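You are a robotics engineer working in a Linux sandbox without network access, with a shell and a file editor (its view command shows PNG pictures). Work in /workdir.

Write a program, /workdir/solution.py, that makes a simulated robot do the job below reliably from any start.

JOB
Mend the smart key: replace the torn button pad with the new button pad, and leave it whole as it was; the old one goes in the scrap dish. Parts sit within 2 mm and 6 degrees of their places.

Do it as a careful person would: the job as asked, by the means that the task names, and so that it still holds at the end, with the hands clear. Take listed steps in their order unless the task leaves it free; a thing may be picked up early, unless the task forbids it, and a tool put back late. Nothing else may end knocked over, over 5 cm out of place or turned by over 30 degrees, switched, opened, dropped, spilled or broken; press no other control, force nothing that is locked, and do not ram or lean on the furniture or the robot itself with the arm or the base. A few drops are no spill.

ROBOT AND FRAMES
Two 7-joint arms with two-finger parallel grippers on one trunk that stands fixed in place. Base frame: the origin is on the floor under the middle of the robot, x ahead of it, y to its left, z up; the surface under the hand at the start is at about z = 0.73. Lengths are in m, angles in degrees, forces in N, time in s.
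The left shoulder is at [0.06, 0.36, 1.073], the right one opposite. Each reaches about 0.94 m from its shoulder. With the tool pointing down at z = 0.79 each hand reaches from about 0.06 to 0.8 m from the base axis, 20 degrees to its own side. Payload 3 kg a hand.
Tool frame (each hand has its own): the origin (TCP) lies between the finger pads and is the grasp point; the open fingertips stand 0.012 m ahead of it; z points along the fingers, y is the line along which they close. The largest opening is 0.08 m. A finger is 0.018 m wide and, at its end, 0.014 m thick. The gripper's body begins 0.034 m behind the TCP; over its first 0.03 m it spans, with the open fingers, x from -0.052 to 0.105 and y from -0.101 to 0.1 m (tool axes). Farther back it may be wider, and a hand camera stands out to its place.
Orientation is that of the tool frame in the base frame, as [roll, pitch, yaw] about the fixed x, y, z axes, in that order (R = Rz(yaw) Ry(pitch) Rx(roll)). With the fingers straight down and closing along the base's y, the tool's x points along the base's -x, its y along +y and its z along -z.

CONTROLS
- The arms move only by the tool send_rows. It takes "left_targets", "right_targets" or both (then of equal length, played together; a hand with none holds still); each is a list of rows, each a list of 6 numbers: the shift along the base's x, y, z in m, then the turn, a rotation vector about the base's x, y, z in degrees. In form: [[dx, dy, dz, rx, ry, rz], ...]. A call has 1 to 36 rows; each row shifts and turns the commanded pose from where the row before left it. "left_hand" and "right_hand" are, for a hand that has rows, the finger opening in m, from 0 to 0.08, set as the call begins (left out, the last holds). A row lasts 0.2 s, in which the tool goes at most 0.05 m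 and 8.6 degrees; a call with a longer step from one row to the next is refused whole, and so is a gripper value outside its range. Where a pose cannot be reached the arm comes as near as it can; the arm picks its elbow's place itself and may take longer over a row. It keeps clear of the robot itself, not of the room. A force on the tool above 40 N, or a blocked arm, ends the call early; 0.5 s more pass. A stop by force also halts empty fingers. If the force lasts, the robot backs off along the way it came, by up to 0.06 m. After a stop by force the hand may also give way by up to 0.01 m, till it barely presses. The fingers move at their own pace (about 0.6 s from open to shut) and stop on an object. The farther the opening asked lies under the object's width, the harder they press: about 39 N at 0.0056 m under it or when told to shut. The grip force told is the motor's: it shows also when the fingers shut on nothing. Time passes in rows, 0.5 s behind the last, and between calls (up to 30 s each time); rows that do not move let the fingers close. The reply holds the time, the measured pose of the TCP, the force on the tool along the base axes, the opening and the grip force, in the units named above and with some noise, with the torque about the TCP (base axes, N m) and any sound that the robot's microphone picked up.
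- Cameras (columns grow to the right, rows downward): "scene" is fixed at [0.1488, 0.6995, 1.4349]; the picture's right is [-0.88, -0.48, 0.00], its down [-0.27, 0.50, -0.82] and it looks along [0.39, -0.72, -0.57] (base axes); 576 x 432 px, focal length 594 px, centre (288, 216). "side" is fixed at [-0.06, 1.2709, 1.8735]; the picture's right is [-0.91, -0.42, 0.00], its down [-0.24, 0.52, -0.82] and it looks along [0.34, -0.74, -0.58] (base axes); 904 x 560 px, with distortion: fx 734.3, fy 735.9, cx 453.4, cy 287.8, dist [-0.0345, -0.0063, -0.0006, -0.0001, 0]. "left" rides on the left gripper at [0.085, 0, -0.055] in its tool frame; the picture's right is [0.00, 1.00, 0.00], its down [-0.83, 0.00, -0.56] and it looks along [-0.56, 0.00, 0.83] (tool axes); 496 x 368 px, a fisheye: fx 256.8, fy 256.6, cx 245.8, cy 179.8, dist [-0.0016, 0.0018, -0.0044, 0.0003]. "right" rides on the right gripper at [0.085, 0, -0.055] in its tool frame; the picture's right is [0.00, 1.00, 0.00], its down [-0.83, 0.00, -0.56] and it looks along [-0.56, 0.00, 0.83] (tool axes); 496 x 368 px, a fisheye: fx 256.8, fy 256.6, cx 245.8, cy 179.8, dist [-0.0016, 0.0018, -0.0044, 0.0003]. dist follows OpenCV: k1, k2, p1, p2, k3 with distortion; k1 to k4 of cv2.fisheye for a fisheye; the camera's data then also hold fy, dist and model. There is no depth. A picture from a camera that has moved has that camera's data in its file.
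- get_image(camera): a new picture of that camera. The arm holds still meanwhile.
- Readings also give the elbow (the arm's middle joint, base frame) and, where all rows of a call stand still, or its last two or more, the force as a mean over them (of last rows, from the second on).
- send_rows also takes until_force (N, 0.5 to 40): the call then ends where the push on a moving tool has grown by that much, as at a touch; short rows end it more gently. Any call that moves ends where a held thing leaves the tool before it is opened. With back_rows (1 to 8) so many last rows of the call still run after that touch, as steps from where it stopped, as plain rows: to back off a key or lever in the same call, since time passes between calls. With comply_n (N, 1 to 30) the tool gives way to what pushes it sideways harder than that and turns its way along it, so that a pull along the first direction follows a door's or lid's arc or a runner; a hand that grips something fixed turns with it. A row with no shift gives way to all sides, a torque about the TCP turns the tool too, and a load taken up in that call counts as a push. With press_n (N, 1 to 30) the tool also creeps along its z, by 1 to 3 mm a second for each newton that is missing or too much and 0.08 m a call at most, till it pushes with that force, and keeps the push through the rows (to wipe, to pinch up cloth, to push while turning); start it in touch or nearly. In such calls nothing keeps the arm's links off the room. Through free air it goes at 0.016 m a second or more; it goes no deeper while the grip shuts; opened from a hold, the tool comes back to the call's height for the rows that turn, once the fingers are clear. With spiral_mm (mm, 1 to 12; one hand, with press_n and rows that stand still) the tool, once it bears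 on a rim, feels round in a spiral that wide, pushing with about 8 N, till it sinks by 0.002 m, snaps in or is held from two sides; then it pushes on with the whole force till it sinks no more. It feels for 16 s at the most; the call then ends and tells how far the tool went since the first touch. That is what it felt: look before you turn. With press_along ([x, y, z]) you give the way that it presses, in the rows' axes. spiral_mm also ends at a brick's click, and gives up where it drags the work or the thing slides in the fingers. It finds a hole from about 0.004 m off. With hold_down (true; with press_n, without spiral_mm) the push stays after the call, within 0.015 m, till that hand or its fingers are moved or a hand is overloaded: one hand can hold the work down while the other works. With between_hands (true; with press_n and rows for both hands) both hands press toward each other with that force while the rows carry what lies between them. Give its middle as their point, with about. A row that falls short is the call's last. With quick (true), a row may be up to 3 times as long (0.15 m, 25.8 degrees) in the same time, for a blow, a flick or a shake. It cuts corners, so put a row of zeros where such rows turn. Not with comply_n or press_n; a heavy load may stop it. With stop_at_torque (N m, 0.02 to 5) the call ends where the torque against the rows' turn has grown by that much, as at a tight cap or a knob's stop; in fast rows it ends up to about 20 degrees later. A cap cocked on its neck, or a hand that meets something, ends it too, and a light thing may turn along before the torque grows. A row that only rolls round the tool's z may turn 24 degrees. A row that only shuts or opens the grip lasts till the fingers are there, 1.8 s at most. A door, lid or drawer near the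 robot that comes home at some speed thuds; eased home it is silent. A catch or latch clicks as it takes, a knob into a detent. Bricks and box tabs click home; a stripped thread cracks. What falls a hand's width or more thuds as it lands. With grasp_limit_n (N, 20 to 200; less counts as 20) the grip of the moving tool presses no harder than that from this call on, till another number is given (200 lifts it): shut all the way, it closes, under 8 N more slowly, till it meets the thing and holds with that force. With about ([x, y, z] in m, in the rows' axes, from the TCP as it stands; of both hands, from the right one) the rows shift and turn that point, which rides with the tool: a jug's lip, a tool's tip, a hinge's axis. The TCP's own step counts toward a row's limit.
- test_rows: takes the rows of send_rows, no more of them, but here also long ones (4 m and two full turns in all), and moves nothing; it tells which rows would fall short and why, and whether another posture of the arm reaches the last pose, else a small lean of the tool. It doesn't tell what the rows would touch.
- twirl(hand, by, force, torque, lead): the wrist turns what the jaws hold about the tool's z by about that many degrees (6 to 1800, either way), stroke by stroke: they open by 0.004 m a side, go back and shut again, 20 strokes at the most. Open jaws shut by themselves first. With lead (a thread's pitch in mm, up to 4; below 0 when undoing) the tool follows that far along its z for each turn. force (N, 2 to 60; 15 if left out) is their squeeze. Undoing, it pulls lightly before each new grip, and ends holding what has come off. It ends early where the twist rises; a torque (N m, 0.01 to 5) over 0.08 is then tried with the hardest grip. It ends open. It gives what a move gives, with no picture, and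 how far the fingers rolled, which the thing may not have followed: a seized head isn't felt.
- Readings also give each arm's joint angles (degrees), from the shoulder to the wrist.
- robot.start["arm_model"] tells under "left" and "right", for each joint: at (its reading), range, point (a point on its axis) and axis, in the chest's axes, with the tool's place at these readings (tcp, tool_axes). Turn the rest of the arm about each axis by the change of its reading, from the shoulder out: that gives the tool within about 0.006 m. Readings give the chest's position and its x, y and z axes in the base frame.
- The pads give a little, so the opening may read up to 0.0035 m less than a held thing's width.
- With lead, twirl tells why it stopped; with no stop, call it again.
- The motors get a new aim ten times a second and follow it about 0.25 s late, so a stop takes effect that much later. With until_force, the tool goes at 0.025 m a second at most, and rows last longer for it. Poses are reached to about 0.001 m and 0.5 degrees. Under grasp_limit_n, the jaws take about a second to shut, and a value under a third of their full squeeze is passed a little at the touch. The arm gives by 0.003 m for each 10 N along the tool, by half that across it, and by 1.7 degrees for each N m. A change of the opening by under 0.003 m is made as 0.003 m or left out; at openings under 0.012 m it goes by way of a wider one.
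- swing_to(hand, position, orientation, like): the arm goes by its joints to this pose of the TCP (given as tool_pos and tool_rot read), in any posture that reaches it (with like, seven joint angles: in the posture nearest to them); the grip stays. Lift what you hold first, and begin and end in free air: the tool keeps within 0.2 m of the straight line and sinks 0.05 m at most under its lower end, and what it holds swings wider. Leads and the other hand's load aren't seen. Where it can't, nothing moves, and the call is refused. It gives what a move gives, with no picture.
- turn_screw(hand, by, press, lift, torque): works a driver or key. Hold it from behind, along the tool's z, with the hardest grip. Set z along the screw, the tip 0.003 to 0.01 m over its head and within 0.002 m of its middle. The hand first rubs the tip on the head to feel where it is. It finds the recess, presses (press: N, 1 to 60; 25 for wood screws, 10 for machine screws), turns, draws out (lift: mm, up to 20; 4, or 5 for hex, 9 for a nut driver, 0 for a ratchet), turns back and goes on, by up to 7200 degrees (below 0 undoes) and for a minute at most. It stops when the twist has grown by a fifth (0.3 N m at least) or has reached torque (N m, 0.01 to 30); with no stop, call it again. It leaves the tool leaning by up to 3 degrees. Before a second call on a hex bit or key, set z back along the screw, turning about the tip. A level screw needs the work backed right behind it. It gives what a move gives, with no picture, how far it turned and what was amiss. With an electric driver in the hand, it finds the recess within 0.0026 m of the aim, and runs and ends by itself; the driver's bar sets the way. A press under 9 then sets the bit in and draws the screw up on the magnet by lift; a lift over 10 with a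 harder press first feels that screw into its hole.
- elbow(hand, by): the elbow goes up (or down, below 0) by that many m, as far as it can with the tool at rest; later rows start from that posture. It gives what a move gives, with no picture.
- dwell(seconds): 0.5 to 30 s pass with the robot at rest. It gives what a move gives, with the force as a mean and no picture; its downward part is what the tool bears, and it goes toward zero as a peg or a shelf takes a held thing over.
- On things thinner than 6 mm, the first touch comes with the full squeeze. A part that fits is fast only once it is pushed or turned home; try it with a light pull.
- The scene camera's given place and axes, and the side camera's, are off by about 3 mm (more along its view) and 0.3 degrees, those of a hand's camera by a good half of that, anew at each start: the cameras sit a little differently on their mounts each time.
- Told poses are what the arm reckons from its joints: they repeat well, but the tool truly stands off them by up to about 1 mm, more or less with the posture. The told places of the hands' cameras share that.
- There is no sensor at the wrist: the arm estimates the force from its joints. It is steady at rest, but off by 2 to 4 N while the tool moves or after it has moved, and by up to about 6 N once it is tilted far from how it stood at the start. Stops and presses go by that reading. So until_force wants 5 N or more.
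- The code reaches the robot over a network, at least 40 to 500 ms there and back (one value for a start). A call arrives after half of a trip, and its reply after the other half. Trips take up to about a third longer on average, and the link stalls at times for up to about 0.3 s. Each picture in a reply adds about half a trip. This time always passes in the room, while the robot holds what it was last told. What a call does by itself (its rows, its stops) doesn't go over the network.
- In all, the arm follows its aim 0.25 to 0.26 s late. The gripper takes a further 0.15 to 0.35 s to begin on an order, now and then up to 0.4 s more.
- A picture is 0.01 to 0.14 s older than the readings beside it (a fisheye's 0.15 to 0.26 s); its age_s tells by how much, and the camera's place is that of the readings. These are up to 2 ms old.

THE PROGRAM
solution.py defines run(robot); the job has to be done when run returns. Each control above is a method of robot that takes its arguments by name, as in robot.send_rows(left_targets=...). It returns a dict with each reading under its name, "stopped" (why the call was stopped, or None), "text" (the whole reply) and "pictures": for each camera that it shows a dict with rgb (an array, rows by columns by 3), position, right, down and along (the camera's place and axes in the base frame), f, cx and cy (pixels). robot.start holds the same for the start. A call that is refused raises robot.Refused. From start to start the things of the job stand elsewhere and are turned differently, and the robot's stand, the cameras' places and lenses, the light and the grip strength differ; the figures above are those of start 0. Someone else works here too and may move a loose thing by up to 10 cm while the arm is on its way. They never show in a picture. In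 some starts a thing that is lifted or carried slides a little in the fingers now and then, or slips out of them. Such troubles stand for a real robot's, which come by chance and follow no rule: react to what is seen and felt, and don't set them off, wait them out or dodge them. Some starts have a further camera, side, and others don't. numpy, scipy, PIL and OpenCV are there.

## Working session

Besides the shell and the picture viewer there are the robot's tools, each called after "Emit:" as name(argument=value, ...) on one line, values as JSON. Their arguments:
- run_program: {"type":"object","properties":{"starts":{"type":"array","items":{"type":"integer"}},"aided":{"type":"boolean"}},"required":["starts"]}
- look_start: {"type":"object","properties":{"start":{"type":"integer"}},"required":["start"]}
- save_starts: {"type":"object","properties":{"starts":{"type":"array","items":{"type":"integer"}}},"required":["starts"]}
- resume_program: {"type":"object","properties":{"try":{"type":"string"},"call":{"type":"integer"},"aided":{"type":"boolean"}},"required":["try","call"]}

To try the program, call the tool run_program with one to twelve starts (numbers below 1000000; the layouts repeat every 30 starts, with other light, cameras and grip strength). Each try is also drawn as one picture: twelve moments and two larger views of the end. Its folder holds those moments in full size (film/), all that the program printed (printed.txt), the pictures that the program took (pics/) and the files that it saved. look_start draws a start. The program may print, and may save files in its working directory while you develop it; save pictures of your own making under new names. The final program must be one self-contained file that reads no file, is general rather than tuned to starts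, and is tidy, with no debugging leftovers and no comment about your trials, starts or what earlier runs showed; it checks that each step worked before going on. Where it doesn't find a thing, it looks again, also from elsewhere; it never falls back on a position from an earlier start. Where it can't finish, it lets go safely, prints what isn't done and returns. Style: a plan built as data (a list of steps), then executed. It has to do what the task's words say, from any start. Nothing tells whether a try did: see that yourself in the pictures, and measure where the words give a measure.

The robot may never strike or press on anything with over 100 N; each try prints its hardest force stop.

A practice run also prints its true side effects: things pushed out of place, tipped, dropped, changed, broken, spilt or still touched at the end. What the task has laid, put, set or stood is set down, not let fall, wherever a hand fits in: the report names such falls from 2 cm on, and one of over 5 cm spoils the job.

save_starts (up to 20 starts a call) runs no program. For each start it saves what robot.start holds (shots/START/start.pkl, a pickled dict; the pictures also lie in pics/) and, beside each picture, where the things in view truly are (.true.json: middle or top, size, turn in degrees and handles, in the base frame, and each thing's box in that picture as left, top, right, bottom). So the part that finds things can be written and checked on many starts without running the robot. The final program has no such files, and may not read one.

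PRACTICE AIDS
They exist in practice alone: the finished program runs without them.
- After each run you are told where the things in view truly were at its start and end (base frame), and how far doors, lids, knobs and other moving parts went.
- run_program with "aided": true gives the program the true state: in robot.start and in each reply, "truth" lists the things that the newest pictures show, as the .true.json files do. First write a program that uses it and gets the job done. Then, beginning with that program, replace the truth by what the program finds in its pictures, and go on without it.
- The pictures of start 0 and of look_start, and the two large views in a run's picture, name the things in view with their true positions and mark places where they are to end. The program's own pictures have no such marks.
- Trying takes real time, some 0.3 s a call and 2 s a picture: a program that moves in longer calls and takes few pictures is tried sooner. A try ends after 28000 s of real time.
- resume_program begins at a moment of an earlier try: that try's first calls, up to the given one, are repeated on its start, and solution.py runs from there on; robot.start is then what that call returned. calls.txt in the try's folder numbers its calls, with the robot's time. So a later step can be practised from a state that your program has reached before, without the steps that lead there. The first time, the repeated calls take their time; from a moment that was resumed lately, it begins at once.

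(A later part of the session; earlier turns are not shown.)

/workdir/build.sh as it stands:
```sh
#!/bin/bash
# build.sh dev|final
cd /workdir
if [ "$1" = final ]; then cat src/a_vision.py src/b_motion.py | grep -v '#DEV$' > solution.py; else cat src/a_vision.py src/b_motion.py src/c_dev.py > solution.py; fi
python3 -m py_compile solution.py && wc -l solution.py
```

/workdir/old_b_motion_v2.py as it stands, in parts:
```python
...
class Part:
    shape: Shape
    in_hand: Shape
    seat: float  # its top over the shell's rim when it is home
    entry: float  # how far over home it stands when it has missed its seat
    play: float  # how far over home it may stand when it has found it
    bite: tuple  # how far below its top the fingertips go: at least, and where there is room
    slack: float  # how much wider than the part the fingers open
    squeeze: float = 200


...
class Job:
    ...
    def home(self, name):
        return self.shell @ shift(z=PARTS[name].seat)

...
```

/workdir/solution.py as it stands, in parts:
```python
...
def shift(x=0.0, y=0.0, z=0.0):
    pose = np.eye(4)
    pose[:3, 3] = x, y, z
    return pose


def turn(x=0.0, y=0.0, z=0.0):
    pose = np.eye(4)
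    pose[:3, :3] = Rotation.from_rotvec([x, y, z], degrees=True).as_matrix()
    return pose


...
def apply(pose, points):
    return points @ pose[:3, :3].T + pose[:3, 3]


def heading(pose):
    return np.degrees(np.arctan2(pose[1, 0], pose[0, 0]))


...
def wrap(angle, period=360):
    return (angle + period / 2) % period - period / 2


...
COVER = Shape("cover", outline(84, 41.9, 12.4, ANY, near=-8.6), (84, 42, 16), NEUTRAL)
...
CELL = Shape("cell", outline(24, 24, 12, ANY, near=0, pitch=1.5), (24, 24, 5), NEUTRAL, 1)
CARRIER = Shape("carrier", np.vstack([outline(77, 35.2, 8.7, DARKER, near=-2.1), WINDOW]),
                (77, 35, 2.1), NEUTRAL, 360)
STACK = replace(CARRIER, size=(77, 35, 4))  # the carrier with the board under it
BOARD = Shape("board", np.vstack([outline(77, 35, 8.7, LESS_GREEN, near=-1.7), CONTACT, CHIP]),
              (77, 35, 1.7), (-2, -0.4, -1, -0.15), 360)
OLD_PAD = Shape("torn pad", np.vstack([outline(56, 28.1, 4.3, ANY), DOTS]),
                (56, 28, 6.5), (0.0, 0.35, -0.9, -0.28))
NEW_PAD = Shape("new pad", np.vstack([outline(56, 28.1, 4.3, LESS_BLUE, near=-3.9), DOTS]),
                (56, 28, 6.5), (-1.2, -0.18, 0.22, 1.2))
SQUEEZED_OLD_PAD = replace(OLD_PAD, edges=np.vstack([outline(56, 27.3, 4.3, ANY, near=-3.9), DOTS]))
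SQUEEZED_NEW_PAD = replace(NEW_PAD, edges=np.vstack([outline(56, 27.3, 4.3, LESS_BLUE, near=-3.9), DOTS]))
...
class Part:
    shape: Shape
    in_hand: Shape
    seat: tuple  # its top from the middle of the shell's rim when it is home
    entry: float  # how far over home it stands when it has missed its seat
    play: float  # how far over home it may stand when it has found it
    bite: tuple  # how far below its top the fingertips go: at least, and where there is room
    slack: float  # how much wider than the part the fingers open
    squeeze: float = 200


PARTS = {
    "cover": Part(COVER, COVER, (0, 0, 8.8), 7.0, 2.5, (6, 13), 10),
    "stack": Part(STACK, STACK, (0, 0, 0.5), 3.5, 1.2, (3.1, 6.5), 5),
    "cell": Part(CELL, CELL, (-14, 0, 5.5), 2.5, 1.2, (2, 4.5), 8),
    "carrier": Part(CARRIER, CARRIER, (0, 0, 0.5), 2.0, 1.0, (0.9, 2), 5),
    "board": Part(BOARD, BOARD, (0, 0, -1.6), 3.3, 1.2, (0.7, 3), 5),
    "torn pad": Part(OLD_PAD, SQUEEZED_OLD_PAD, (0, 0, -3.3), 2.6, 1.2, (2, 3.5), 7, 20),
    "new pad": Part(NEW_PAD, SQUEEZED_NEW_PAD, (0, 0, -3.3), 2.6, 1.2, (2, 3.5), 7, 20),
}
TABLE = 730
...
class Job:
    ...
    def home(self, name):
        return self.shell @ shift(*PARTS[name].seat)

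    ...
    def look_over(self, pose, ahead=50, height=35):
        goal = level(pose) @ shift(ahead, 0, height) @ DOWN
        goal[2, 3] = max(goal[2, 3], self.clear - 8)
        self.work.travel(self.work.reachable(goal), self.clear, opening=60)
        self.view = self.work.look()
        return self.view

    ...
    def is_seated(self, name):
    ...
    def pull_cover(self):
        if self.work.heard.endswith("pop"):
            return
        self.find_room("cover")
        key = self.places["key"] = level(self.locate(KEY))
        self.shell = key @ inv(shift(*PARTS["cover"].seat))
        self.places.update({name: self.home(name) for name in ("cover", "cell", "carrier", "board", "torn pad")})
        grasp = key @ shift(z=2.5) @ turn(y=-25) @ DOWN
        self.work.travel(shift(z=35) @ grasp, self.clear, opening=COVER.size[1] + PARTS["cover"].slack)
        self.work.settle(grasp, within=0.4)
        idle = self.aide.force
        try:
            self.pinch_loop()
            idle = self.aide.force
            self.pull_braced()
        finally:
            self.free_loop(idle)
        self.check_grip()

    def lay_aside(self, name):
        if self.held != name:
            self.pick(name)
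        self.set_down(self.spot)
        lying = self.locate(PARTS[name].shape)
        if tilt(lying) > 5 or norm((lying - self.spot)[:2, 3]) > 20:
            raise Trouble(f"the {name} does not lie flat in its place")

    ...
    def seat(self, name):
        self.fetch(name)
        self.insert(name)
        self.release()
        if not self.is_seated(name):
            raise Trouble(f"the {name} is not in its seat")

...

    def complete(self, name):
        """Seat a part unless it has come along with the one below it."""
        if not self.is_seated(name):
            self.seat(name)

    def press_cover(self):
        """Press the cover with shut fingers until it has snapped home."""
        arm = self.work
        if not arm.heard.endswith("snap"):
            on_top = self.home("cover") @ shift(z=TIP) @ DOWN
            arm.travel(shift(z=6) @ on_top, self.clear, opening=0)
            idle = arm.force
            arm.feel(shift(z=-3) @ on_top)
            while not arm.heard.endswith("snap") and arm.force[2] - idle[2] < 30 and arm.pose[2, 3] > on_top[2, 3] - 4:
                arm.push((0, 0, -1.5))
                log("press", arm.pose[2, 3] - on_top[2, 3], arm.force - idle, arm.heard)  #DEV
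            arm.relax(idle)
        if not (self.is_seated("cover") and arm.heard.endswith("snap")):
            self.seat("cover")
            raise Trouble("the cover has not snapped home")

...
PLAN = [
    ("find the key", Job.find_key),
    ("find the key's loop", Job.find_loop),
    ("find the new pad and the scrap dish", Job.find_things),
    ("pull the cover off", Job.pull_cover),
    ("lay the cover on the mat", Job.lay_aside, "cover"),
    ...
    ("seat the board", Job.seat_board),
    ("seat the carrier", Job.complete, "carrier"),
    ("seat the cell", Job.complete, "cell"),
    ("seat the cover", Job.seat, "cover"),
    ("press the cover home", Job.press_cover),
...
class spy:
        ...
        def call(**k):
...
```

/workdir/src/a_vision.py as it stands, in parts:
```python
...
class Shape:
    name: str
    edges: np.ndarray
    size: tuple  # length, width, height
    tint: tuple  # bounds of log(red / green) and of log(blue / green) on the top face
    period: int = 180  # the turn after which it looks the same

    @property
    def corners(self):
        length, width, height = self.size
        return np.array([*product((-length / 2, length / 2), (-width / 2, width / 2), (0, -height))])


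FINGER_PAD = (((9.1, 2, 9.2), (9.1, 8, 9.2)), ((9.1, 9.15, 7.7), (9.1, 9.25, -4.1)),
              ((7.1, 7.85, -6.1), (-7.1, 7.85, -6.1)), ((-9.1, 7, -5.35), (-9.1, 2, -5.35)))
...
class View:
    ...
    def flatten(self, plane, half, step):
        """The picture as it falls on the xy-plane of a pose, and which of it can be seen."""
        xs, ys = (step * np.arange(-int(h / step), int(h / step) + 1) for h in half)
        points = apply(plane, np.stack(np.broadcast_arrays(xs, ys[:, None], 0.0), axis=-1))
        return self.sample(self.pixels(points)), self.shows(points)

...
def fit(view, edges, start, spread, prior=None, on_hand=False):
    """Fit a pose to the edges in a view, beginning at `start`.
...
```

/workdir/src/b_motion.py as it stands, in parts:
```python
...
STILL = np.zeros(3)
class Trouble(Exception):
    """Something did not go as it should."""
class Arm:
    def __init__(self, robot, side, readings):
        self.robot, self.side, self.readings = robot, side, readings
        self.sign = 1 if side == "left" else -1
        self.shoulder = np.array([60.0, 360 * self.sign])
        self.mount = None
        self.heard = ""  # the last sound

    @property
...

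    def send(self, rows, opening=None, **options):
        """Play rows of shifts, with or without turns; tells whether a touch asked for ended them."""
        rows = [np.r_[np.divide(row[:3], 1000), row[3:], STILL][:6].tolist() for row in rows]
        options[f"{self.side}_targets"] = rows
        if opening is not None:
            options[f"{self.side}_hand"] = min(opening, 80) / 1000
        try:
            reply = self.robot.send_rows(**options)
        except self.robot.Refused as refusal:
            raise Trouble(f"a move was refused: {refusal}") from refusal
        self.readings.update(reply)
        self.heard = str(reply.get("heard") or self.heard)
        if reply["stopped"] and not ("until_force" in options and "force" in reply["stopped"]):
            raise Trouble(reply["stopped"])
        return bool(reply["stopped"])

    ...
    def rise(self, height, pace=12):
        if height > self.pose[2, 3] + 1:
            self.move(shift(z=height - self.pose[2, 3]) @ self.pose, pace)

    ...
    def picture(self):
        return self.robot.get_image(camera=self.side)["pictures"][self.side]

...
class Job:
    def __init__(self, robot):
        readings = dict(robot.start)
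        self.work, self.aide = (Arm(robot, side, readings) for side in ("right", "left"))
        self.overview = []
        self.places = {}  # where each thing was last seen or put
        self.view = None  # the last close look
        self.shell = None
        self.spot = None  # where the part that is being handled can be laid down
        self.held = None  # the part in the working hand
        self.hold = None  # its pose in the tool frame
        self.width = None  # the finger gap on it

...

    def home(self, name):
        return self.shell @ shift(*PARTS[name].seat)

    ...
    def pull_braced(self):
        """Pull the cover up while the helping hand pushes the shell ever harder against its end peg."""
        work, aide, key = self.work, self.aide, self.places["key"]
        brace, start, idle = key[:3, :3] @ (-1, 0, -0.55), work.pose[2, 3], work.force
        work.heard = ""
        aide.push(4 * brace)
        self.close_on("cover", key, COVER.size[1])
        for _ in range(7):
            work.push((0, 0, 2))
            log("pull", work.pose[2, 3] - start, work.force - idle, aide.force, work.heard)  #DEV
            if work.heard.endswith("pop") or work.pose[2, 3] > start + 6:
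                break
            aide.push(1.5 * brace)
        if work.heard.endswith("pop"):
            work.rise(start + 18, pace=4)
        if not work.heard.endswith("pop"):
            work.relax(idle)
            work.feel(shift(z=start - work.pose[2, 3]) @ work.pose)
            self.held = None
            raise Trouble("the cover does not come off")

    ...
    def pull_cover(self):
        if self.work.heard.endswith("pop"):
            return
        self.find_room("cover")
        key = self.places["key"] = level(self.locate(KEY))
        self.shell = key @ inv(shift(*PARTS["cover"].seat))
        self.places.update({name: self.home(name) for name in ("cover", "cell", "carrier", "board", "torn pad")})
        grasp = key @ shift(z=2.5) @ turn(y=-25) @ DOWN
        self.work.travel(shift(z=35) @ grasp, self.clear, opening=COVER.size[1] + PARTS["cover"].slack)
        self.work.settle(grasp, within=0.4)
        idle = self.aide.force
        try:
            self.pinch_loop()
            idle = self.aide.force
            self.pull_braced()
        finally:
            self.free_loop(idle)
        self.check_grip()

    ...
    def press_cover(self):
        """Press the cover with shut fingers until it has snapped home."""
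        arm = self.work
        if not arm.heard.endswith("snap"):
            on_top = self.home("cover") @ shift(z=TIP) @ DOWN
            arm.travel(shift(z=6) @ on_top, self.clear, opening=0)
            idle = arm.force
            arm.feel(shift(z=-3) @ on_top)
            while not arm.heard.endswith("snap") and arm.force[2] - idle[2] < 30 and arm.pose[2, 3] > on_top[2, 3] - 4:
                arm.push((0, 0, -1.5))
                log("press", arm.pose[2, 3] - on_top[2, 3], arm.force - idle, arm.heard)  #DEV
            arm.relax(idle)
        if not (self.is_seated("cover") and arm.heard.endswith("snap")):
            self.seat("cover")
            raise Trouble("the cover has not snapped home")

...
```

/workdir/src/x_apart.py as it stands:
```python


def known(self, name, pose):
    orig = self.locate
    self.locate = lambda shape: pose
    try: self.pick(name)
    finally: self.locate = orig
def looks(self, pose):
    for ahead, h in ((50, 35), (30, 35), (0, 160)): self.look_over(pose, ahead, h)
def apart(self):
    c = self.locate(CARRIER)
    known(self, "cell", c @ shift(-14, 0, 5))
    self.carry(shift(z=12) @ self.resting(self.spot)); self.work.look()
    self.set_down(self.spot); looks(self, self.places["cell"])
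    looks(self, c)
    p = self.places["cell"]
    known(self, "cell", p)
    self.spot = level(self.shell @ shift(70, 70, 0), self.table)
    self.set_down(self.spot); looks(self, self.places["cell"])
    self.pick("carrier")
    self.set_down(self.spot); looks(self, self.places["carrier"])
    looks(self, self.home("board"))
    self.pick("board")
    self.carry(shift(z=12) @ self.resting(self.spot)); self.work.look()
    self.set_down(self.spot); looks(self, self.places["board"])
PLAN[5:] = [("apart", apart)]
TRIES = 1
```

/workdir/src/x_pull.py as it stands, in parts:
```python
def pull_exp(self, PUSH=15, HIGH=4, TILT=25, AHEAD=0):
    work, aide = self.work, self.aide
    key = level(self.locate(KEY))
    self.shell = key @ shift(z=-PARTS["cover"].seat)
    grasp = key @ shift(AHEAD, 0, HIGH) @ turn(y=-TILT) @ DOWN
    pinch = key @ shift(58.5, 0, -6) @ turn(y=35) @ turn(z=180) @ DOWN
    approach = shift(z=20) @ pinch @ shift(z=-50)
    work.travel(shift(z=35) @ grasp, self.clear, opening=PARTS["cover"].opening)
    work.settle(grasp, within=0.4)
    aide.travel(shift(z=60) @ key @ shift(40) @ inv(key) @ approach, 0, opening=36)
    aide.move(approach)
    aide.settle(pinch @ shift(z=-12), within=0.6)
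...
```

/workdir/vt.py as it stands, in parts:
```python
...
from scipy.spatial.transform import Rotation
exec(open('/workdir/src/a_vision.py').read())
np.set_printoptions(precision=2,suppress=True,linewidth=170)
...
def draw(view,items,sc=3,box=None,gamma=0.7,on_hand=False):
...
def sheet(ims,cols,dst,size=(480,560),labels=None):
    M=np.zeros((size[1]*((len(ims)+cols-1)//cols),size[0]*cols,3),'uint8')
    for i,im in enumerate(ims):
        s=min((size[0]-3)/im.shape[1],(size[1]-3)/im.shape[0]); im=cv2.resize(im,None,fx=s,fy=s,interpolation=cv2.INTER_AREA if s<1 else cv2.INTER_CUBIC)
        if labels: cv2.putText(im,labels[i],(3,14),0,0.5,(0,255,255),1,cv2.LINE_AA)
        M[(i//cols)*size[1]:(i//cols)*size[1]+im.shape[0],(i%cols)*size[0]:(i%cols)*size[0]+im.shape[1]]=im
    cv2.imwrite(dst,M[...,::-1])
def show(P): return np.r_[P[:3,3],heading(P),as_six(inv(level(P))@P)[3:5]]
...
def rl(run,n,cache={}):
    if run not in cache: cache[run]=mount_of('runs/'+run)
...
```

```bash
cd /workdir && sed -n '/== pull/,$p' runs/021_start0/log.txt | cut -c1-170; for s in 7 9 5; do echo $s; sed -n '/== pull/,/== lay/p' runs/020_start$s/log.txt | grep -E "^pull|pop|snap"; done
```

```text
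== pull the cover off
      #12 r n7 [505.9, -10.6, 1020.1] F [0.10 0.80 0.60] g 60.0/0  
      #13 r n5 [400.0, -39.7, 1020.3] F [1.30 1.70 1.00] g 79.9/0  
   #14 pic right t20
spot [321.7, 144.4, 731.2, 89.9, 0.0, 0.0]
      #15 r n14 [465.3, 39.8, 1019.3] F [-1.70 -1.20 0.20] g 60.0/0  
      #16 r n8 [465.3, 39.5, 805.6] F [0.30 -0.70 1.40] g 60.0/0  
   #17 pic right t26
close key [465.2, -9.7, 770.5, 90.0, 0.0, -0.2]@0.94
      #18 r n2 [465.6, 39.8, 808.0] F [-0.70 0.30 0.60] g 60.0/0  
      #19 r n5 [464.9, -10.1, 808.3] F [-0.80 -1.00 1.40] g 52.1/0  
      #20 r n4 [465.3, -10.2, 772.7] F [0.40 -0.20 2.20] g 52.1/0  
      #21 r n2 [465.0, -9.2, 772.8] F [1.10 -0.90 2.00] g 52.1/0  
      #22 r n2 [464.9, -9.2, 772.7] F [0.90 -0.90 2.10] g 52.1/0  
      #23 r n2 [465.4, -10.1, 773.7] F [1.10 -0.30 0.70] g 52.1/0  
      #24 r n2 [465.2, -10.0, 772.4] F [-0.70 0.40 0.80] g 52.1/0  
      #25 l n13 [464.6, 118.0, 1020.8] F [-0.90 0.60 -4.20] g 35.5/0  
      #26 l n5 [465.9, 117.8, 910.5] F [1.90 0.30 -1.50] g 35.5/0  
      #27 l n4 [464.6, 73.7, 819.3] F [-0.80 1.20 -3.90] g 35.5/0  
      #28 l n6 [465.3, 56.7, 774.0] F [-0.30 0.40 -1.90] g 35.5/0  
      #29 l n2 [466.0, 55.6, 774.0] F [-0.30 0.30 -2.50] g 35.5/0  
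      #30 l n2 [465.2, 55.4, 774.6] F [0.20 0.80 -2.40] g 35.5/0  
      #31 l n7 [464.8, 49.2, 764.3] F [0.70 0.60 -3.80] g 35.5/0  
      #32 l n2 [464.8, 49.2, 764.6] F [0.80 0.40 -3.70] g 35.5/0  
      #33 l n2 [466.2, 48.5, 764.6] F [0.40 1.60 -2.80] g 35.5/0  
      #34 l n2 [465.0, 49.1, 764.5] F [-2.00 0.30 -3.30] g 35.5/0  
      #35 l n8 [465.1, 49.1, 764.5] F [-1.90 0.40 -3.50] g 24.7/38  
      #36 l n4 [465.7, 48.2, 764.5] F [-2.00 6.80 1.60] g 24.7/39  
      #37 r n8 [465.8, -9.2, 772.8] F [0.70 -1.00 2.30] g 41.5/39  
      #38 r n4 [465.8, -9.2, 772.9] F [1.20 -1.60 -4.40] g 41.5/39  
pull 0.20 [1.1, -1.5, -6.6] [-2.2, 7.2, 1.8] 
      #39 l n4 [465.8, 48.1, 764.5] F [-1.90 10.00 4.40] g 24.7/39  pop
      #40 r n4 [465.4, -9.0, 776.6] F [0.40 -0.30 0.20] g 41.5/39  
pull 3.90 [0.3, -0.2, -2.0] [-1.8, 9.8, 4.3] 
      #41 l n4 [465.8, 48.1, 764.5] F [-3.90 12.10 5.10] g 24.7/39  
      #42 r n4 [465.6, -9.5, 779.1] F [0.10 0.00 0.10] g 41.5/39  
pull 6.40 [0.0, 0.1, -2.1] [-3.8, 12.0, 5.0] 
      #43 r n7 [465.6, -9.2, 774.2] F [-0.70 0.20 1.60] g 41.5/38 TOUCH 
      #44 l n5 [465.7, 48.2, 764.5] F [0.20 -0.80 -3.70] g 35.5/0  
      #45 l n6 [464.8, 74.4, 819.5] F [0.20 0.60 -4.30] g 35.5/0  
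      #46 l n4 [465.3, 117.5, 910.3] F [0.40 -2.10 -3.10] g 35.5/0  
      #47 l n5 [465.3, 118.0, 1019.9] F [-0.50 0.40 -2.90] g 35.5/0  
      #48 l n13 [400.5, 519.3, 1020.4] F [-0.30 -0.40 -0.40] g 79.7/0  
!! the cover does not come off
      #49 r n5 [465.3, -9.5, 774.2] F [-1.10 -0.30 2.20] g 46.6/0  
      #50 r n3 [465.4, -9.8, 794.7] F [-0.60 -0.10 0.50] g 46.6/0  
      #51 r n6 [465.3, -10.1, 944.8] F [2.30 0.60 0.80] g 46.6/0  
   #52 pic right t83
   #53 pic scene t83
7
      #31 r n8 [614.2, 40.8, 773.2] F [-1.40 1.30 2.20] g 41.4/36  pop
pull 2.50 [1.8, 0.3, -0.9] [-3.7, 8.0, 7.1] pop
9
      #29 r n8 [514.3, -109.3, 773.2] F [0.10 -0.60 0.10] g 41.6/27  pop
pull 2.20 [1.4, -0.1, 0.7] [-2.9, 9.0, 8.2] pop
5
      #33 r n8 [464.8, 40.8, 773.3] F [-1.20 3.30 0.70] g 41.8/24  pop
pull 1.50 [-0.6, -1.5, -1.2] [-2.3, 5.7, 6.1] pop
```

```bash
cd /workdir && cat > ed.py <<'E'
class Ed:
    def __init__(s,p): s.p=p; s.s=open(p).read()
    def rep(s,a,b,n=1):
        assert s.s.count(a)>=1,a
        assert n==0 or s.s.count(a)==n,(a,s.s.count(a))
        s.s=s.s.replace(a,b); s.save()
    def between(s,a,b,new):
        i=s.s.index(a); j=s.s.index(b,i); s.s=s.s[:i]+new+s.s[j:]; s.save()
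    def save(s): open(s.p,'w').write(s.s)
A=Ed('/workdir/src/a_vision.py'); B=Ed('/workdir/src/b_motion.py')
E
python3 - <<'E'
exec(open('/workdir/ed.py').read())
B.rep('''        self.heard = ""  # the last sound
''','')
B.between('''    def send(self''','''        if reply["stopped"] and''','''    def call(self, control, **arguments):
        try:
            reply = control(**arguments)
        except self.robot.Refused as refusal:
            raise Trouble(f"a call was refused: {refusal}") from refusal
        self.readings.update(reply, sounds=f"{self.readings['sounds']} {reply.get('heard') or ''}".strip())
        return reply

    def send(self, rows, opening=None, **options):
        """Play rows of shifts, with or without turns; tells whether a touch asked for ended them."""
        rows = [np.r_[np.divide(row[:3], 1000), row[3:], STILL][:6].tolist() for row in rows]
        options[f"{self.side}_targets"] = rows
        if opening is not None:
            options[f"{self.side}_hand"] = min(opening, 80) / 1000
        reply = self.call(self.robot.send_rows, **options)
''')
B.rep('self.robot.get_image(camera=self.side)["pictures"]','self.call(self.robot.get_image, camera=self.side)["pictures"]')
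B.rep('readings = dict(robot.start)','readings = dict(robot.start, sounds="")')
B.rep('''    def home(self, name):''','''    @property
    def latched(self):
        """Whether the cover's catches hold, going by the last of their sounds."""
        sounds = self.work.readings["sounds"]
        return sounds.rfind("snap") >= sounds.rfind("pop")

    def home(self, name):''')
B.rep('''        work.heard = ""
''','')
B.rep('aide.force, work.heard)','aide.force, self.latched)')
B.rep('''            if work.heard.endswith("pop") or work''','''            if not self.latched or work''')
B.rep('''        if work.heard.endswith("pop"):
            work.rise(start + 18, pace=4)
        if not work.heard.endswith("pop"):
''','''        if not self.latched:
            work.rise(start + 18, pace=4)
        if self.latched:
''')
B.rep('if self.work.heard.endswith("pop"):','if not self.latched:')
B.rep('if not arm.heard.endswith("snap"):','if not self.latched:')
B.rep('while not arm.heard.endswith("snap") and','while not self.latched and')
B.rep('arm.force - idle, arm.heard)','arm.force - idle, self.latched)')
B.rep('and arm.heard.endswith("snap")):','and self.latched):')
E
grep -n heard src/b_motion.py; ./build.sh dev && cat src/x_apart.py >> solution.py
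```

```text
42:        self.readings.update(reply, sounds=f"{self.readings['sounds']} {reply.get('heard') or ''}".strip())
1064 solution.py
```

Emit:
run_program(starts=[0], aided=true)

```text
start 0: the program ran to its end; ended at 122 s after 73 calls; force stops 0; side effects: none; picture: runs/022_start0/film.png
truly, at the start (base frame, m): new button pad middle [0.331, -0.014, 0.747], turned -62.0 degrees; smart key cover middle [0.465, -0.01, 0.763], turned -90.0 degrees; scrap top [0.607, -0.016, 0.734], turned -87.0 degrees; smart key leaflet middle [0.806, 0.136, 0.863], turned -91.0 degrees; smart key shell middle [0.465, -0.003, 0.757], turned -90.0 degrees; polishing cloth middle [0.507, 0.353, 0.755], its own corners [[0.464, 0.328, 0.748], [0.518, 0.255, 0.733], [0.56, 0.352, 0.733], [0.444, 0.466, 0.733]], 22% lying open; scrap dish middle [0.607, -0.016, 0.74], turned -87.0 degrees; open plastic bag middle [0.8, -0.195, 0.789]; pad rest middle [0.331, -0.014, 0.738], turned -62.0 degrees; small plastic bag middle [0.808, -0.302, 0.744]
truly, at the end (base frame, m): new button pad middle [0.331, -0.014, 0.747], turned -62.0 degrees; smart key circuit board middle [0.464, -0.011, 0.761], turned -90.0 degrees; cell carrier middle [0.464, -0.011, 0.763], turned -90.0 degrees; large coin cell middle [0.464, -0.025, 0.765], turned -90.0 degrees; smart key cover middle [0.322, 0.14, 0.74], turned -90.0 degrees; scrap top [0.607, -0.016, 0.734], turned -87.0 degrees; smart key shell middle [0.464, -0.004, 0.757], turned -90.0 degrees; pad rest middle [0.331, -0.014, 0.738], turned -62.0 degrees; scrap dish middle [0.607, -0.016, 0.74], turned -87.0 degrees; care kit case middle [0.45, 0.645, 0.744], turned -90.0 degrees; polishing cloth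 middle [0.507, 0.353, 0.755], its own corners [[0.464, 0.328, 0.748], [0.518, 0.255, 0.733], [0.56, 0.352, 0.733], [0.444, 0.466, 0.733]], 22% lying open; smart key leaflet middle [0.806, 0.136, 0.863], turned -91.0 degrees; open plastic bag middle [0.8, -0.195, 0.789]
apart: the fingers have not caught the cell
Not done: apart
```

```bash
cd /workdir && sed -n '/== apart/,$p' runs/022_start0/log.txt | cut -c1-170
```

```text
== apart
      #56 r n2 [322.6, 195.6, 796.8] F [-0.50 0.70 0.80] g 60.5/0  
      #57 r n8 [465.2, 40.3, 798.0] F [-2.10 0.20 0.60] g 60.5/0  
   #58 pic right t95 circuit board[464, -11, 761, -90, 0] cell carrier[464, -11, 763, -90, 0] large coin cell[464, -25, 765, -90, 0]
close carrier [464.2, -10.4, 762.6, 89.8, -0.1, -0.2]@0.99
      #59 r n8 [465.4, 40.3, 1019.9] F [-0.20 -0.60 -1.30] g 60.5/0  
      #60 r n14 [400.6, -40.5, 1019.5] F [1.80 0.70 0.10] g 79.9/0  
   #61 pic right t102
spot [357.2, 114.4, 731.6, 90.0, 0.0, 0.0]
      #62 r n14 [463.6, -9.1, 1019.9] F [-0.90 -3.00 0.60] g 32.4/0  
      #63 r n8 [464.6, -10.1, 794.8] F [-0.80 -2.10 -0.50] g 32.4/0  
      #64 r n3 [464.3, -8.8, 782.4] F [-0.90 -0.70 2.20] g 32.4/0  
      #65 r n2 [463.9, -10.9, 782.0] F [-1.00 -0.40 1.40] g 32.4/0  
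      #66 r n2 [464.1, -9.5, 782.3] F [-1.30 -1.00 0.40] g 32.4/0  
      #67 r n7 [464.3, -9.3, 775.2] F [-1.20 -2.60 2.10] g 32.4/0  
bite cell 4.88 2.00 [0.16, 0.43]
      #68 r n8 [464.2, -9.3, 775.2] F [-1.30 -2.30 2.10] g 19.2/39  
!! the fingers have not caught the cell
      #69 r n5 [464.2, -9.3, 775.2] F [-1.30 -2.50 2.10] g 24.2/0  
      #70 r n3 [464.1, -9.4, 795.1] F [-1.70 -0.80 -0.40] g 24.2/0  
      #71 r n6 [463.8, -9.6, 944.7] F [0.30 -1.70 1.40] g 24.2/0  
   #72 pic right t121
   #73 pic scene t121
```

```bash
cd /workdir && python3 - <<'E'
exec(open('/workdir/ed.py').read())
B.between('''        to_shell = apply''','''    def pick''','''        to_shell = apply(inv(pose), self.shell[:3, 3])[:2]
        is_long = length > width
        yield pose @ shift(to_shell[0] if is_long and 2 < norm(to_shell) < 15 else 0), width
        if length < 70:
            yield pose @ turn(z=90 * np.sign(wrap(45 - heading(pose)))), length
        for x in (0.3 * length, -0.3 * length) if is_long else ():
            yield pose @ shift(x), width

''')
E
./build.sh dev && cat src/x_apart.py >> solution.py
```

```text
1065 solution.py
```

Emit:
run_program(starts=[0], aided=true)

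```text
start 0: the program ran to its end; ended at 179 s after 112 calls; force stops 0; side effects: none; picture: runs/023_start0/film.png
truly, at the start (base frame, m): new button pad middle [0.331, -0.014, 0.747], turned -62.0 degrees; smart key cover middle [0.465, -0.01, 0.763], turned -90.0 degrees; scrap top [0.607, -0.016, 0.734], turned -87.0 degrees; smart key leaflet middle [0.806, 0.136, 0.863], turned -91.0 degrees; smart key shell middle [0.465, -0.003, 0.757], turned -90.0 degrees; polishing cloth middle [0.507, 0.353, 0.755], its own corners [[0.464, 0.328, 0.748], [0.518, 0.255, 0.733], [0.56, 0.352, 0.733], [0.444, 0.466, 0.733]], 22% lying open; scrap dish middle [0.607, -0.016, 0.74], turned -87.0 degrees; open plastic bag middle [0.8, -0.195, 0.789]; pad rest middle [0.331, -0.014, 0.738], turned -62.0 degrees; small plastic bag middle [0.808, -0.302, 0.744]
truly, at the end (base frame, m): new button pad middle [0.331, -0.014, 0.747], turned -62.0 degrees; smart key circuit board middle [0.464, -0.01, 0.761], turned -91.0 degrees; cell carrier middle [0.361, 0.128, 0.735], turned -90.0 degrees; large coin cell middle [0.361, 0.114, 0.737], turned -90.0 degrees; smart key cover middle [0.319, 0.143, 0.74], turned -90.0 degrees; scrap top [0.607, -0.016, 0.734], turned -87.0 degrees; smart key shell middle [0.465, -0.004, 0.757], turned -91.0 degrees; pad rest middle [0.331, -0.014, 0.738], turned -62.0 degrees; care kit case middle [0.45, 0.645, 0.744], turned -90.0 degrees; polishing cloth middle [0.507, 0.353, 0.755], its own corners [[0.464, 0.328, 0.748], [0.518, 0.255, 0.733], [0.56, 0.352, 0.733], [0.444, 0.466, 0.733]], 22% lying open; scrap dish middle [0.607, -0.016, 0.74], turned -87.0 degrees
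apart: the fingers have not caught the cell
Not done: apart
```

```bash
cd /workdir && sed -n '/== apart/,$p' runs/023_start0/log.txt | grep -vE "^      #" | cut -c1-170
```

```text
== apart
   #56 pic right t93 circuit board[465, -10, 761, -90, 0] cell carrier[465, -10, 763, -90, 0] large coin cell[465, -24, 765, -90, 0]
close carrier [464.8, -10.2, 762.5, 89.8, -0.2, 0.0]@0.99
   #59 pic right t99
spot [361.2, 114.2, 731.6, 90.0, 0.0, 0.0]
bite cell 3.78 2.00 [-0.08, -0.17]
   #70 pic right t118 cell carrier[360, 128, 746, -90, 0] large coin cell[360, 114, 748, -90, 0] cover[319, 142, 741, -90, 3]
set down cell [361.1, 113.8, 751.1, 90.0, -0.1, 0.2] [361.2, 114.2, 736.6, 90.0, 0.0, 0.0]
   #80 pic right t132 cell carrier[361, 128, 734, -90, 0] large coin cell[361, 114, 737, -90, 0] cover[319, 142, 740, -90, 0]
   #84 pic right t135
   #87 pic right t138
   #90 pic right t142
   #92 pic right t143
   #95 pic right t146
   #98 pic right t151
spot [421.2, 114.2, 731.6, 90.0, 0.0, 0.0]
bite cell -11.03 2.00 [0.38, -0.34]
bite cell 2.07 2.00 [0.08, 0.46]
!! the fingers have not caught the cell
   #111 pic right t179
   #112 pic scene t179
```

```bash
cd /workdir && python3 - <<'E'
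exec(open('/workdir/ed.py').read())
B.between('''        to_shell = apply''','''    def pick''','''        to_shell = apply(inv(pose), self.shell[:3, 3])[:2]
        yield pose @ shift(to_shell[0] if 2 < norm(to_shell) < 15 else 0), width
        if length < 70:
            yield pose @ turn(z=90 * np.sign(wrap(45 - heading(pose)))), length
        for x in (0.3 * length, -0.3 * length):
            yield pose @ shift(x), width

''')
B.between('''    seat: tuple''','''    entry:''','''    seat: float  # its top over the shell's rim when it is home
''')
B.between('PARTS = {','TABLE =','''PARTS = {
    "cover": Part(COVER, COVER, 8.8, 7.0, 2.5, (6, 13), 10),
    "stack": Part(STACK, STACK, 0.5, 3.5, 1.2, (3.1, 6.5), 5),
    "carrier": Part(CARRIER, CARRIER, 0.5, 2.0, 1.0, (0.9, 2), 5),
    "board": Part(BOARD, BOARD, -1.6, 3.3, 1.2, (0.7, 3), 5),
    "torn pad": Part(OLD_PAD, SQUEEZED_OLD_PAD, -3.3, 2.6, 1.2, (2, 3.5), 7, 20),
    "new pad": Part(NEW_PAD, SQUEEZED_NEW_PAD, -3.3, 2.6, 1.2, (2, 3.5), 7, 20),
}
''')
B.rep('shift(*PARTS[name].seat)','shift(z=PARTS[name].seat)')
B.rep('key @ inv(shift(*PARTS["cover"].seat))','key @ shift(z=-PARTS["cover"].seat)')
B.rep('("cover", "cell", "carrier",','("cover", "carrier",')
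B.between('    def complete','    def press_cover','''    def seat_carrier(self):
        if not self.is_seated("carrier"):
            self.seat("carrier")

''')
B.rep('''    ("seat the carrier", Job.complete, "carrier"),
    ("seat the cell", Job.complete, "cell"),
''','''    ("seat the carrier with its cell", Job.seat_carrier),
''')
A.between('CELL = ','CARRIER = ','')
E
cat > src/x_apart.py <<'E'


def looks(self, pose):
    for ahead, h in ((50, 35), (0, 160)): self.look_over(pose, ahead, h)
def apart(self):
    self.lay_aside("carrier"); looks(self, self.places["carrier"])
    looks(self, self.home("board"))
    self.lay_aside("board"); looks(self, self.places["board"])
PLAN[5] = ("apart", apart)
TRIES = 2
E
./build.sh dev && cat src/x_apart.py >> solution.py
```

```text
1060 solution.py
```

Emit:
run_program(starts=[0], aided=true)

```text
start 0: the program ran to its end; ended at 426 s after 259 calls; force stops 0; side effects: none; picture: runs/024_start0/film.png
truly, at the start (base frame, m): new button pad middle [0.331, -0.014, 0.747], turned -62.0 degrees; smart key cover middle [0.465, -0.01, 0.763], turned -90.0 degrees; scrap top [0.607, -0.016, 0.734], turned -87.0 degrees; smart key leaflet middle [0.806, 0.136, 0.863], turned -91.0 degrees; smart key shell middle [0.465, -0.003, 0.757], turned -90.0 degrees; polishing cloth middle [0.507, 0.353, 0.755], its own corners [[0.464, 0.328, 0.748], [0.518, 0.255, 0.733], [0.56, 0.352, 0.733], [0.444, 0.466, 0.733]], 22% lying open; scrap dish middle [0.607, -0.016, 0.74], turned -87.0 degrees; open plastic bag middle [0.8, -0.195, 0.789]; pad rest middle [0.331, -0.014, 0.738], turned -62.0 degrees; small plastic bag middle [0.808, -0.302, 0.744]
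truly, at the end (base frame, m): new button pad middle [0.465, -0.01, 0.755], turned -90.0 degrees; smart key circuit board middle [0.44, 0.139, 0.735], turned -90.0 degrees; cell carrier middle [0.379, 0.14, 0.734], turned -89.0 degrees; large coin cell middle [0.379, 0.126, 0.737], turned -89.0 degrees; smart key cover middle [0.321, 0.139, 0.74], turned -91.0 degrees; torn button pad middle [0.608, -0.016, 0.737], turned -177.0 degrees; scrap top [0.608, -0.015, 0.734], turned -87.0 degrees; smart key shell middle [0.466, -0.004, 0.757], turned -90.0 degrees; pad rest middle [0.331, -0.013, 0.738], turned -62.0 degrees; care kit case middle [0.45, 0.645, 0.744], turned -90.0 degrees; polishing cloth middle [0.507, 0.353, 0.755], its own corners [[0.464, 0.328, 0.748], [0.518, 0.255, 0.733], [0.56, 0.352, 0.733], [0.444, 0.466, 0.733]], 22% lying open; scrap dish middle [0.608, -0.015, 0.74], turned -87.0 degrees; smart key leaflet middle [0.806, 0.136, 0.863], turned -91.0 degrees
seat the board: the fingers do not get down beside the stack
seat the board: the fingers do not get down beside the stack
Not done: seat the board; seat the carrier with its cell; seat the cover; press the cover home; take the hand away
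```

```bash
cd /workdir && sed -n '/== apart/,$p' runs/024_start0/log.txt | grep -vE "^      #" | cut -c1-170
```

```text
== apart
   #63 pic right t105 circuit board[465, -10, 761, -91, 0] cell carrier[465, -10, 763, -91, 0] large coin cell[465, -24, 765, -91, 0]
spot [379.4, 140.3, 731.6, 90.0, 0.0, 0.0]
   #66 pic right t111
close carrier [464.7, -10.1, 762.6, 89.2, -0.3, 0.0]@1.00
bite carrier 1.86 0.90 [0.26, -0.18]
set down carrier [378.7, 140.6, 734.9, 90.0, -0.0, 0.1] [379.4, 140.3, 733.7, 90.0, 0.0, 0.0]
   #82 pic right t136 cell carrier[379, 140, 734, -89, 0] large coin cell[379, 126, 737, -89, 0]
close carrier [379.2, 140.6, 734.3, 90.6, -0.3, -0.2]@0.99
   #86 pic right t140
   #89 pic right t143
   #92 pic right t147
   #95 pic right t150
   #98 pic right t155
spot [439.4, 140.3, 731.6, 90.0, 0.0, 0.0]
   #101 pic right t161
close board [464.9, -10.1, 761.2, 89.9, -0.4, 2.1]@0.75
leaning [464.8, -10.1, 761.3, 89.9, -1.2, 2.3]@0.77
bite board 2.47 0.70 [-0.3, 0.02]
set down board [440.0, 139.7, 735.6, 90.0, -0.3, 0.4] [439.4, 140.3, 733.3, 90.0, 0.0, 0.0]
   #116 pic right t196 circuit board[440, 139, 735, -90, 0]
close board [440.0, 140.0, 733.8, 89.6, -0.6, 1.5]@0.69
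leaning [439.8, 139.9, 734.3, 89.6, -3.7, 1.8]@0.73
   #120 pic right t209
   #123 pic right t212 torn pad[464, -10, 755, -90, 0]
== put the torn pad in the scrap dish
   #126 pic right t217
close scrap dish [607.3, -16.5, 750.7, 93.1, 0.3, -0.0]@0.72
   #129 pic right t222
close torn pad [464.5, -10.4, 758.7, 89.5, 0.0, -0.0]@0.99
in dish [13.9, 142.3, 7.3, -3.7, -0.3, -0.0]
   #132 pic right t228
spot [497.4, 130.3, 731.6, 90.0, 0.0, 0.0]
   #135 pic right t235
close torn pad [464.5, -10.3, 759.2, 89.4, 0.1, 0.1]@0.99
bite torn pad 3.66 2.00 [0.15, 0.13]
   #145 pic right t251 torn pad[607, -16, 767, -177, 0]
dish [607.7, -15.9, 751.4, 92.9, 0.3, 0.0]@0.79
   #146 pic right t251
hold torn pad firm [-0.55, -0.05, -0.09, 0.0, 0.04, 0.13] 0.98 loose [0.01, -0.04, -0.58, 0.03, -0.31, 0.15] 0.98
set down torn pad [607.1, -16.1, 741.2, 3.2, 0.0, -0.2] [607.3, -16.5, 741.2, 3.1, 0.0, 0.0]
   #156 pic right t266 torn pad[608, -16, 737, -177, 0]
close torn pad [607.8, -15.7, 740.6, 3.1, -0.0, 0.4]@0.99
in dish [0.8, -0.6, -10.1, -90.0, -0.1, 0.1]
== see that the shell is empty
   #159 pic right t271
shell empty shell [464.8, -10.3, 761.9, 89.6, 0.0, -0.0]@0.94
== seat the new pad
   #162 pic right t277
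spot [499.4, 130.3, 731.6, 90.0, 0.0, 0.0]
   #165 pic right t284
close new pad [330.8, -13.2, 749.9, 118.3, 0.1, 0.2]@0.97
bite new pad 3.27 2.00 [0.88, -0.39]
   #178 pic right t303 new pad[464, -11, 764, -91, 0]
hold new pad firm [0.01, -0.02, 0.16, -0.01, -0.28, -0.1] 0.97 loose [-0.85, -0.02, 0.89, -0.16, 0.07, -0.12] 0.97
insert new pad [0.27, -0.34, -0.25, -0.15, -0.08, 0.08]
   #189 pic right t318 new pad[465, -10, 755, -90, 0]
shell shell [465.7, -10.0, 762.1, 90.0, -0.0, -0.0]@0.93
seated new pad [465.4, -10.3, 759.0, 89.5, 0.1, 0.2]@0.95 [-0.26, 0.31, 0.2, 0.12, 0.21, -0.5]
== seat the board
   #192 pic right t321
close carrier [378.9, 140.6, 734.3, 90.6, -0.1, -0.3]@0.98
stacked 1.00 0
   #195 pic right t324
shell shell [466.1, -10.1, 762.0, 90.0, -0.0, 0.0]@0.92
seated stack [458.5, -9.5, 763.2, 89.9, 0.1, -0.7]@0.31 [0.62, 7.6, 0.66, 0.08, -0.73, -0.18]
   #198 pic right t330
spot [501.4, 140.3, 731.6, 90.0, 0.0, 0.0]
   #201 pic right t336
close carrier [379.0, 140.5, 734.2, 90.5, -0.2, -0.1]@0.99
bite stack 1.94 3.10 [0.1, -0.42]
bite stack 1.90 3.10 [0.1, 0.18]
bite stack 2.09 3.10 [0.31, 0.08]
!! the fingers do not get down beside the stack
   #227 pic right t376
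close carrier [379.0, 140.3, 734.4, 90.5, -0.2, -0.2]@0.99
stacked 1.00 0
   #230 pic right t379
shell shell [465.8, -9.9, 762.0, 90.0, -0.0, 0.0]@0.94
seated stack [458.3, -15.2, 763.5, 90.3, -0.0, 0.8]@0.34 [-5.29, 7.44, 0.97, -0.04, 0.82, 0.29]
   #233 pic right t385
spot [499.4, 140.3, 731.6, 90.0, 0.0, 0.0]
   #236 pic right t391
close carrier [379.0, 140.4, 734.3, 90.5, -0.2, -0.2]@0.98
bite stack 2.09 3.10 [-0.32, -0.21]
bite stack 2.28 3.10 [-0.21, 0.79]
bite stack 2.19 3.10 [0.28, 0.08]
!! the fingers do not get down beside the stack
   #258 pic right t426
   #259 pic scene t426
```

```bash
cd /workdir && cat > /tmp/a.py <<'E'
exec(open('/workdir/vt.py').read())
ims=[]
for n,P in ((101,shift(464.8,-10.1,760.5)@turn(z=89.7)),(116,shift(440,139.7,733.8)@turn(z=89.7))):
    v=rl('024_start0',n)
    f,s=v.flatten(P,(46,24),0.1)
    im=(255*(f/255)**0.8).astype('uint8').copy()
    for x in range(-45,46,5): cv2.line(im,(460+10*x,0),(460+10*x,8 if x%10 else 16),(255,0,0),1)
    for y in range(-20,21,5): cv2.line(im,(0,240+10*y),(8 if y%10 else 16,240+10*y),(255,0,0),1)
    ims.append(im)
    r=fit(v,BOARD.edges,P,(5,5,3,2,2,5)); print(show(r.pose),r.support, apply(inv(P),v.eye))
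    ims.append(cv2.rotate(draw(v,[(BOARD.edges,r.pose)],sc=6),cv2.ROTATE_90_COUNTERCLOCKWISE))
sheet(ims,2,'v/a.png',size=(925,485))
E
python3 /tmp/a.py
```

```text
[464.9  -10.12 761.17  89.9   -0.44   2.12] 0.74868375 [-35.77  -1.53  91.93]
[440.01 140.06 733.74  89.58  -0.63   1.49] 0.68135166 [-36.27  -0.64 109.98]
```

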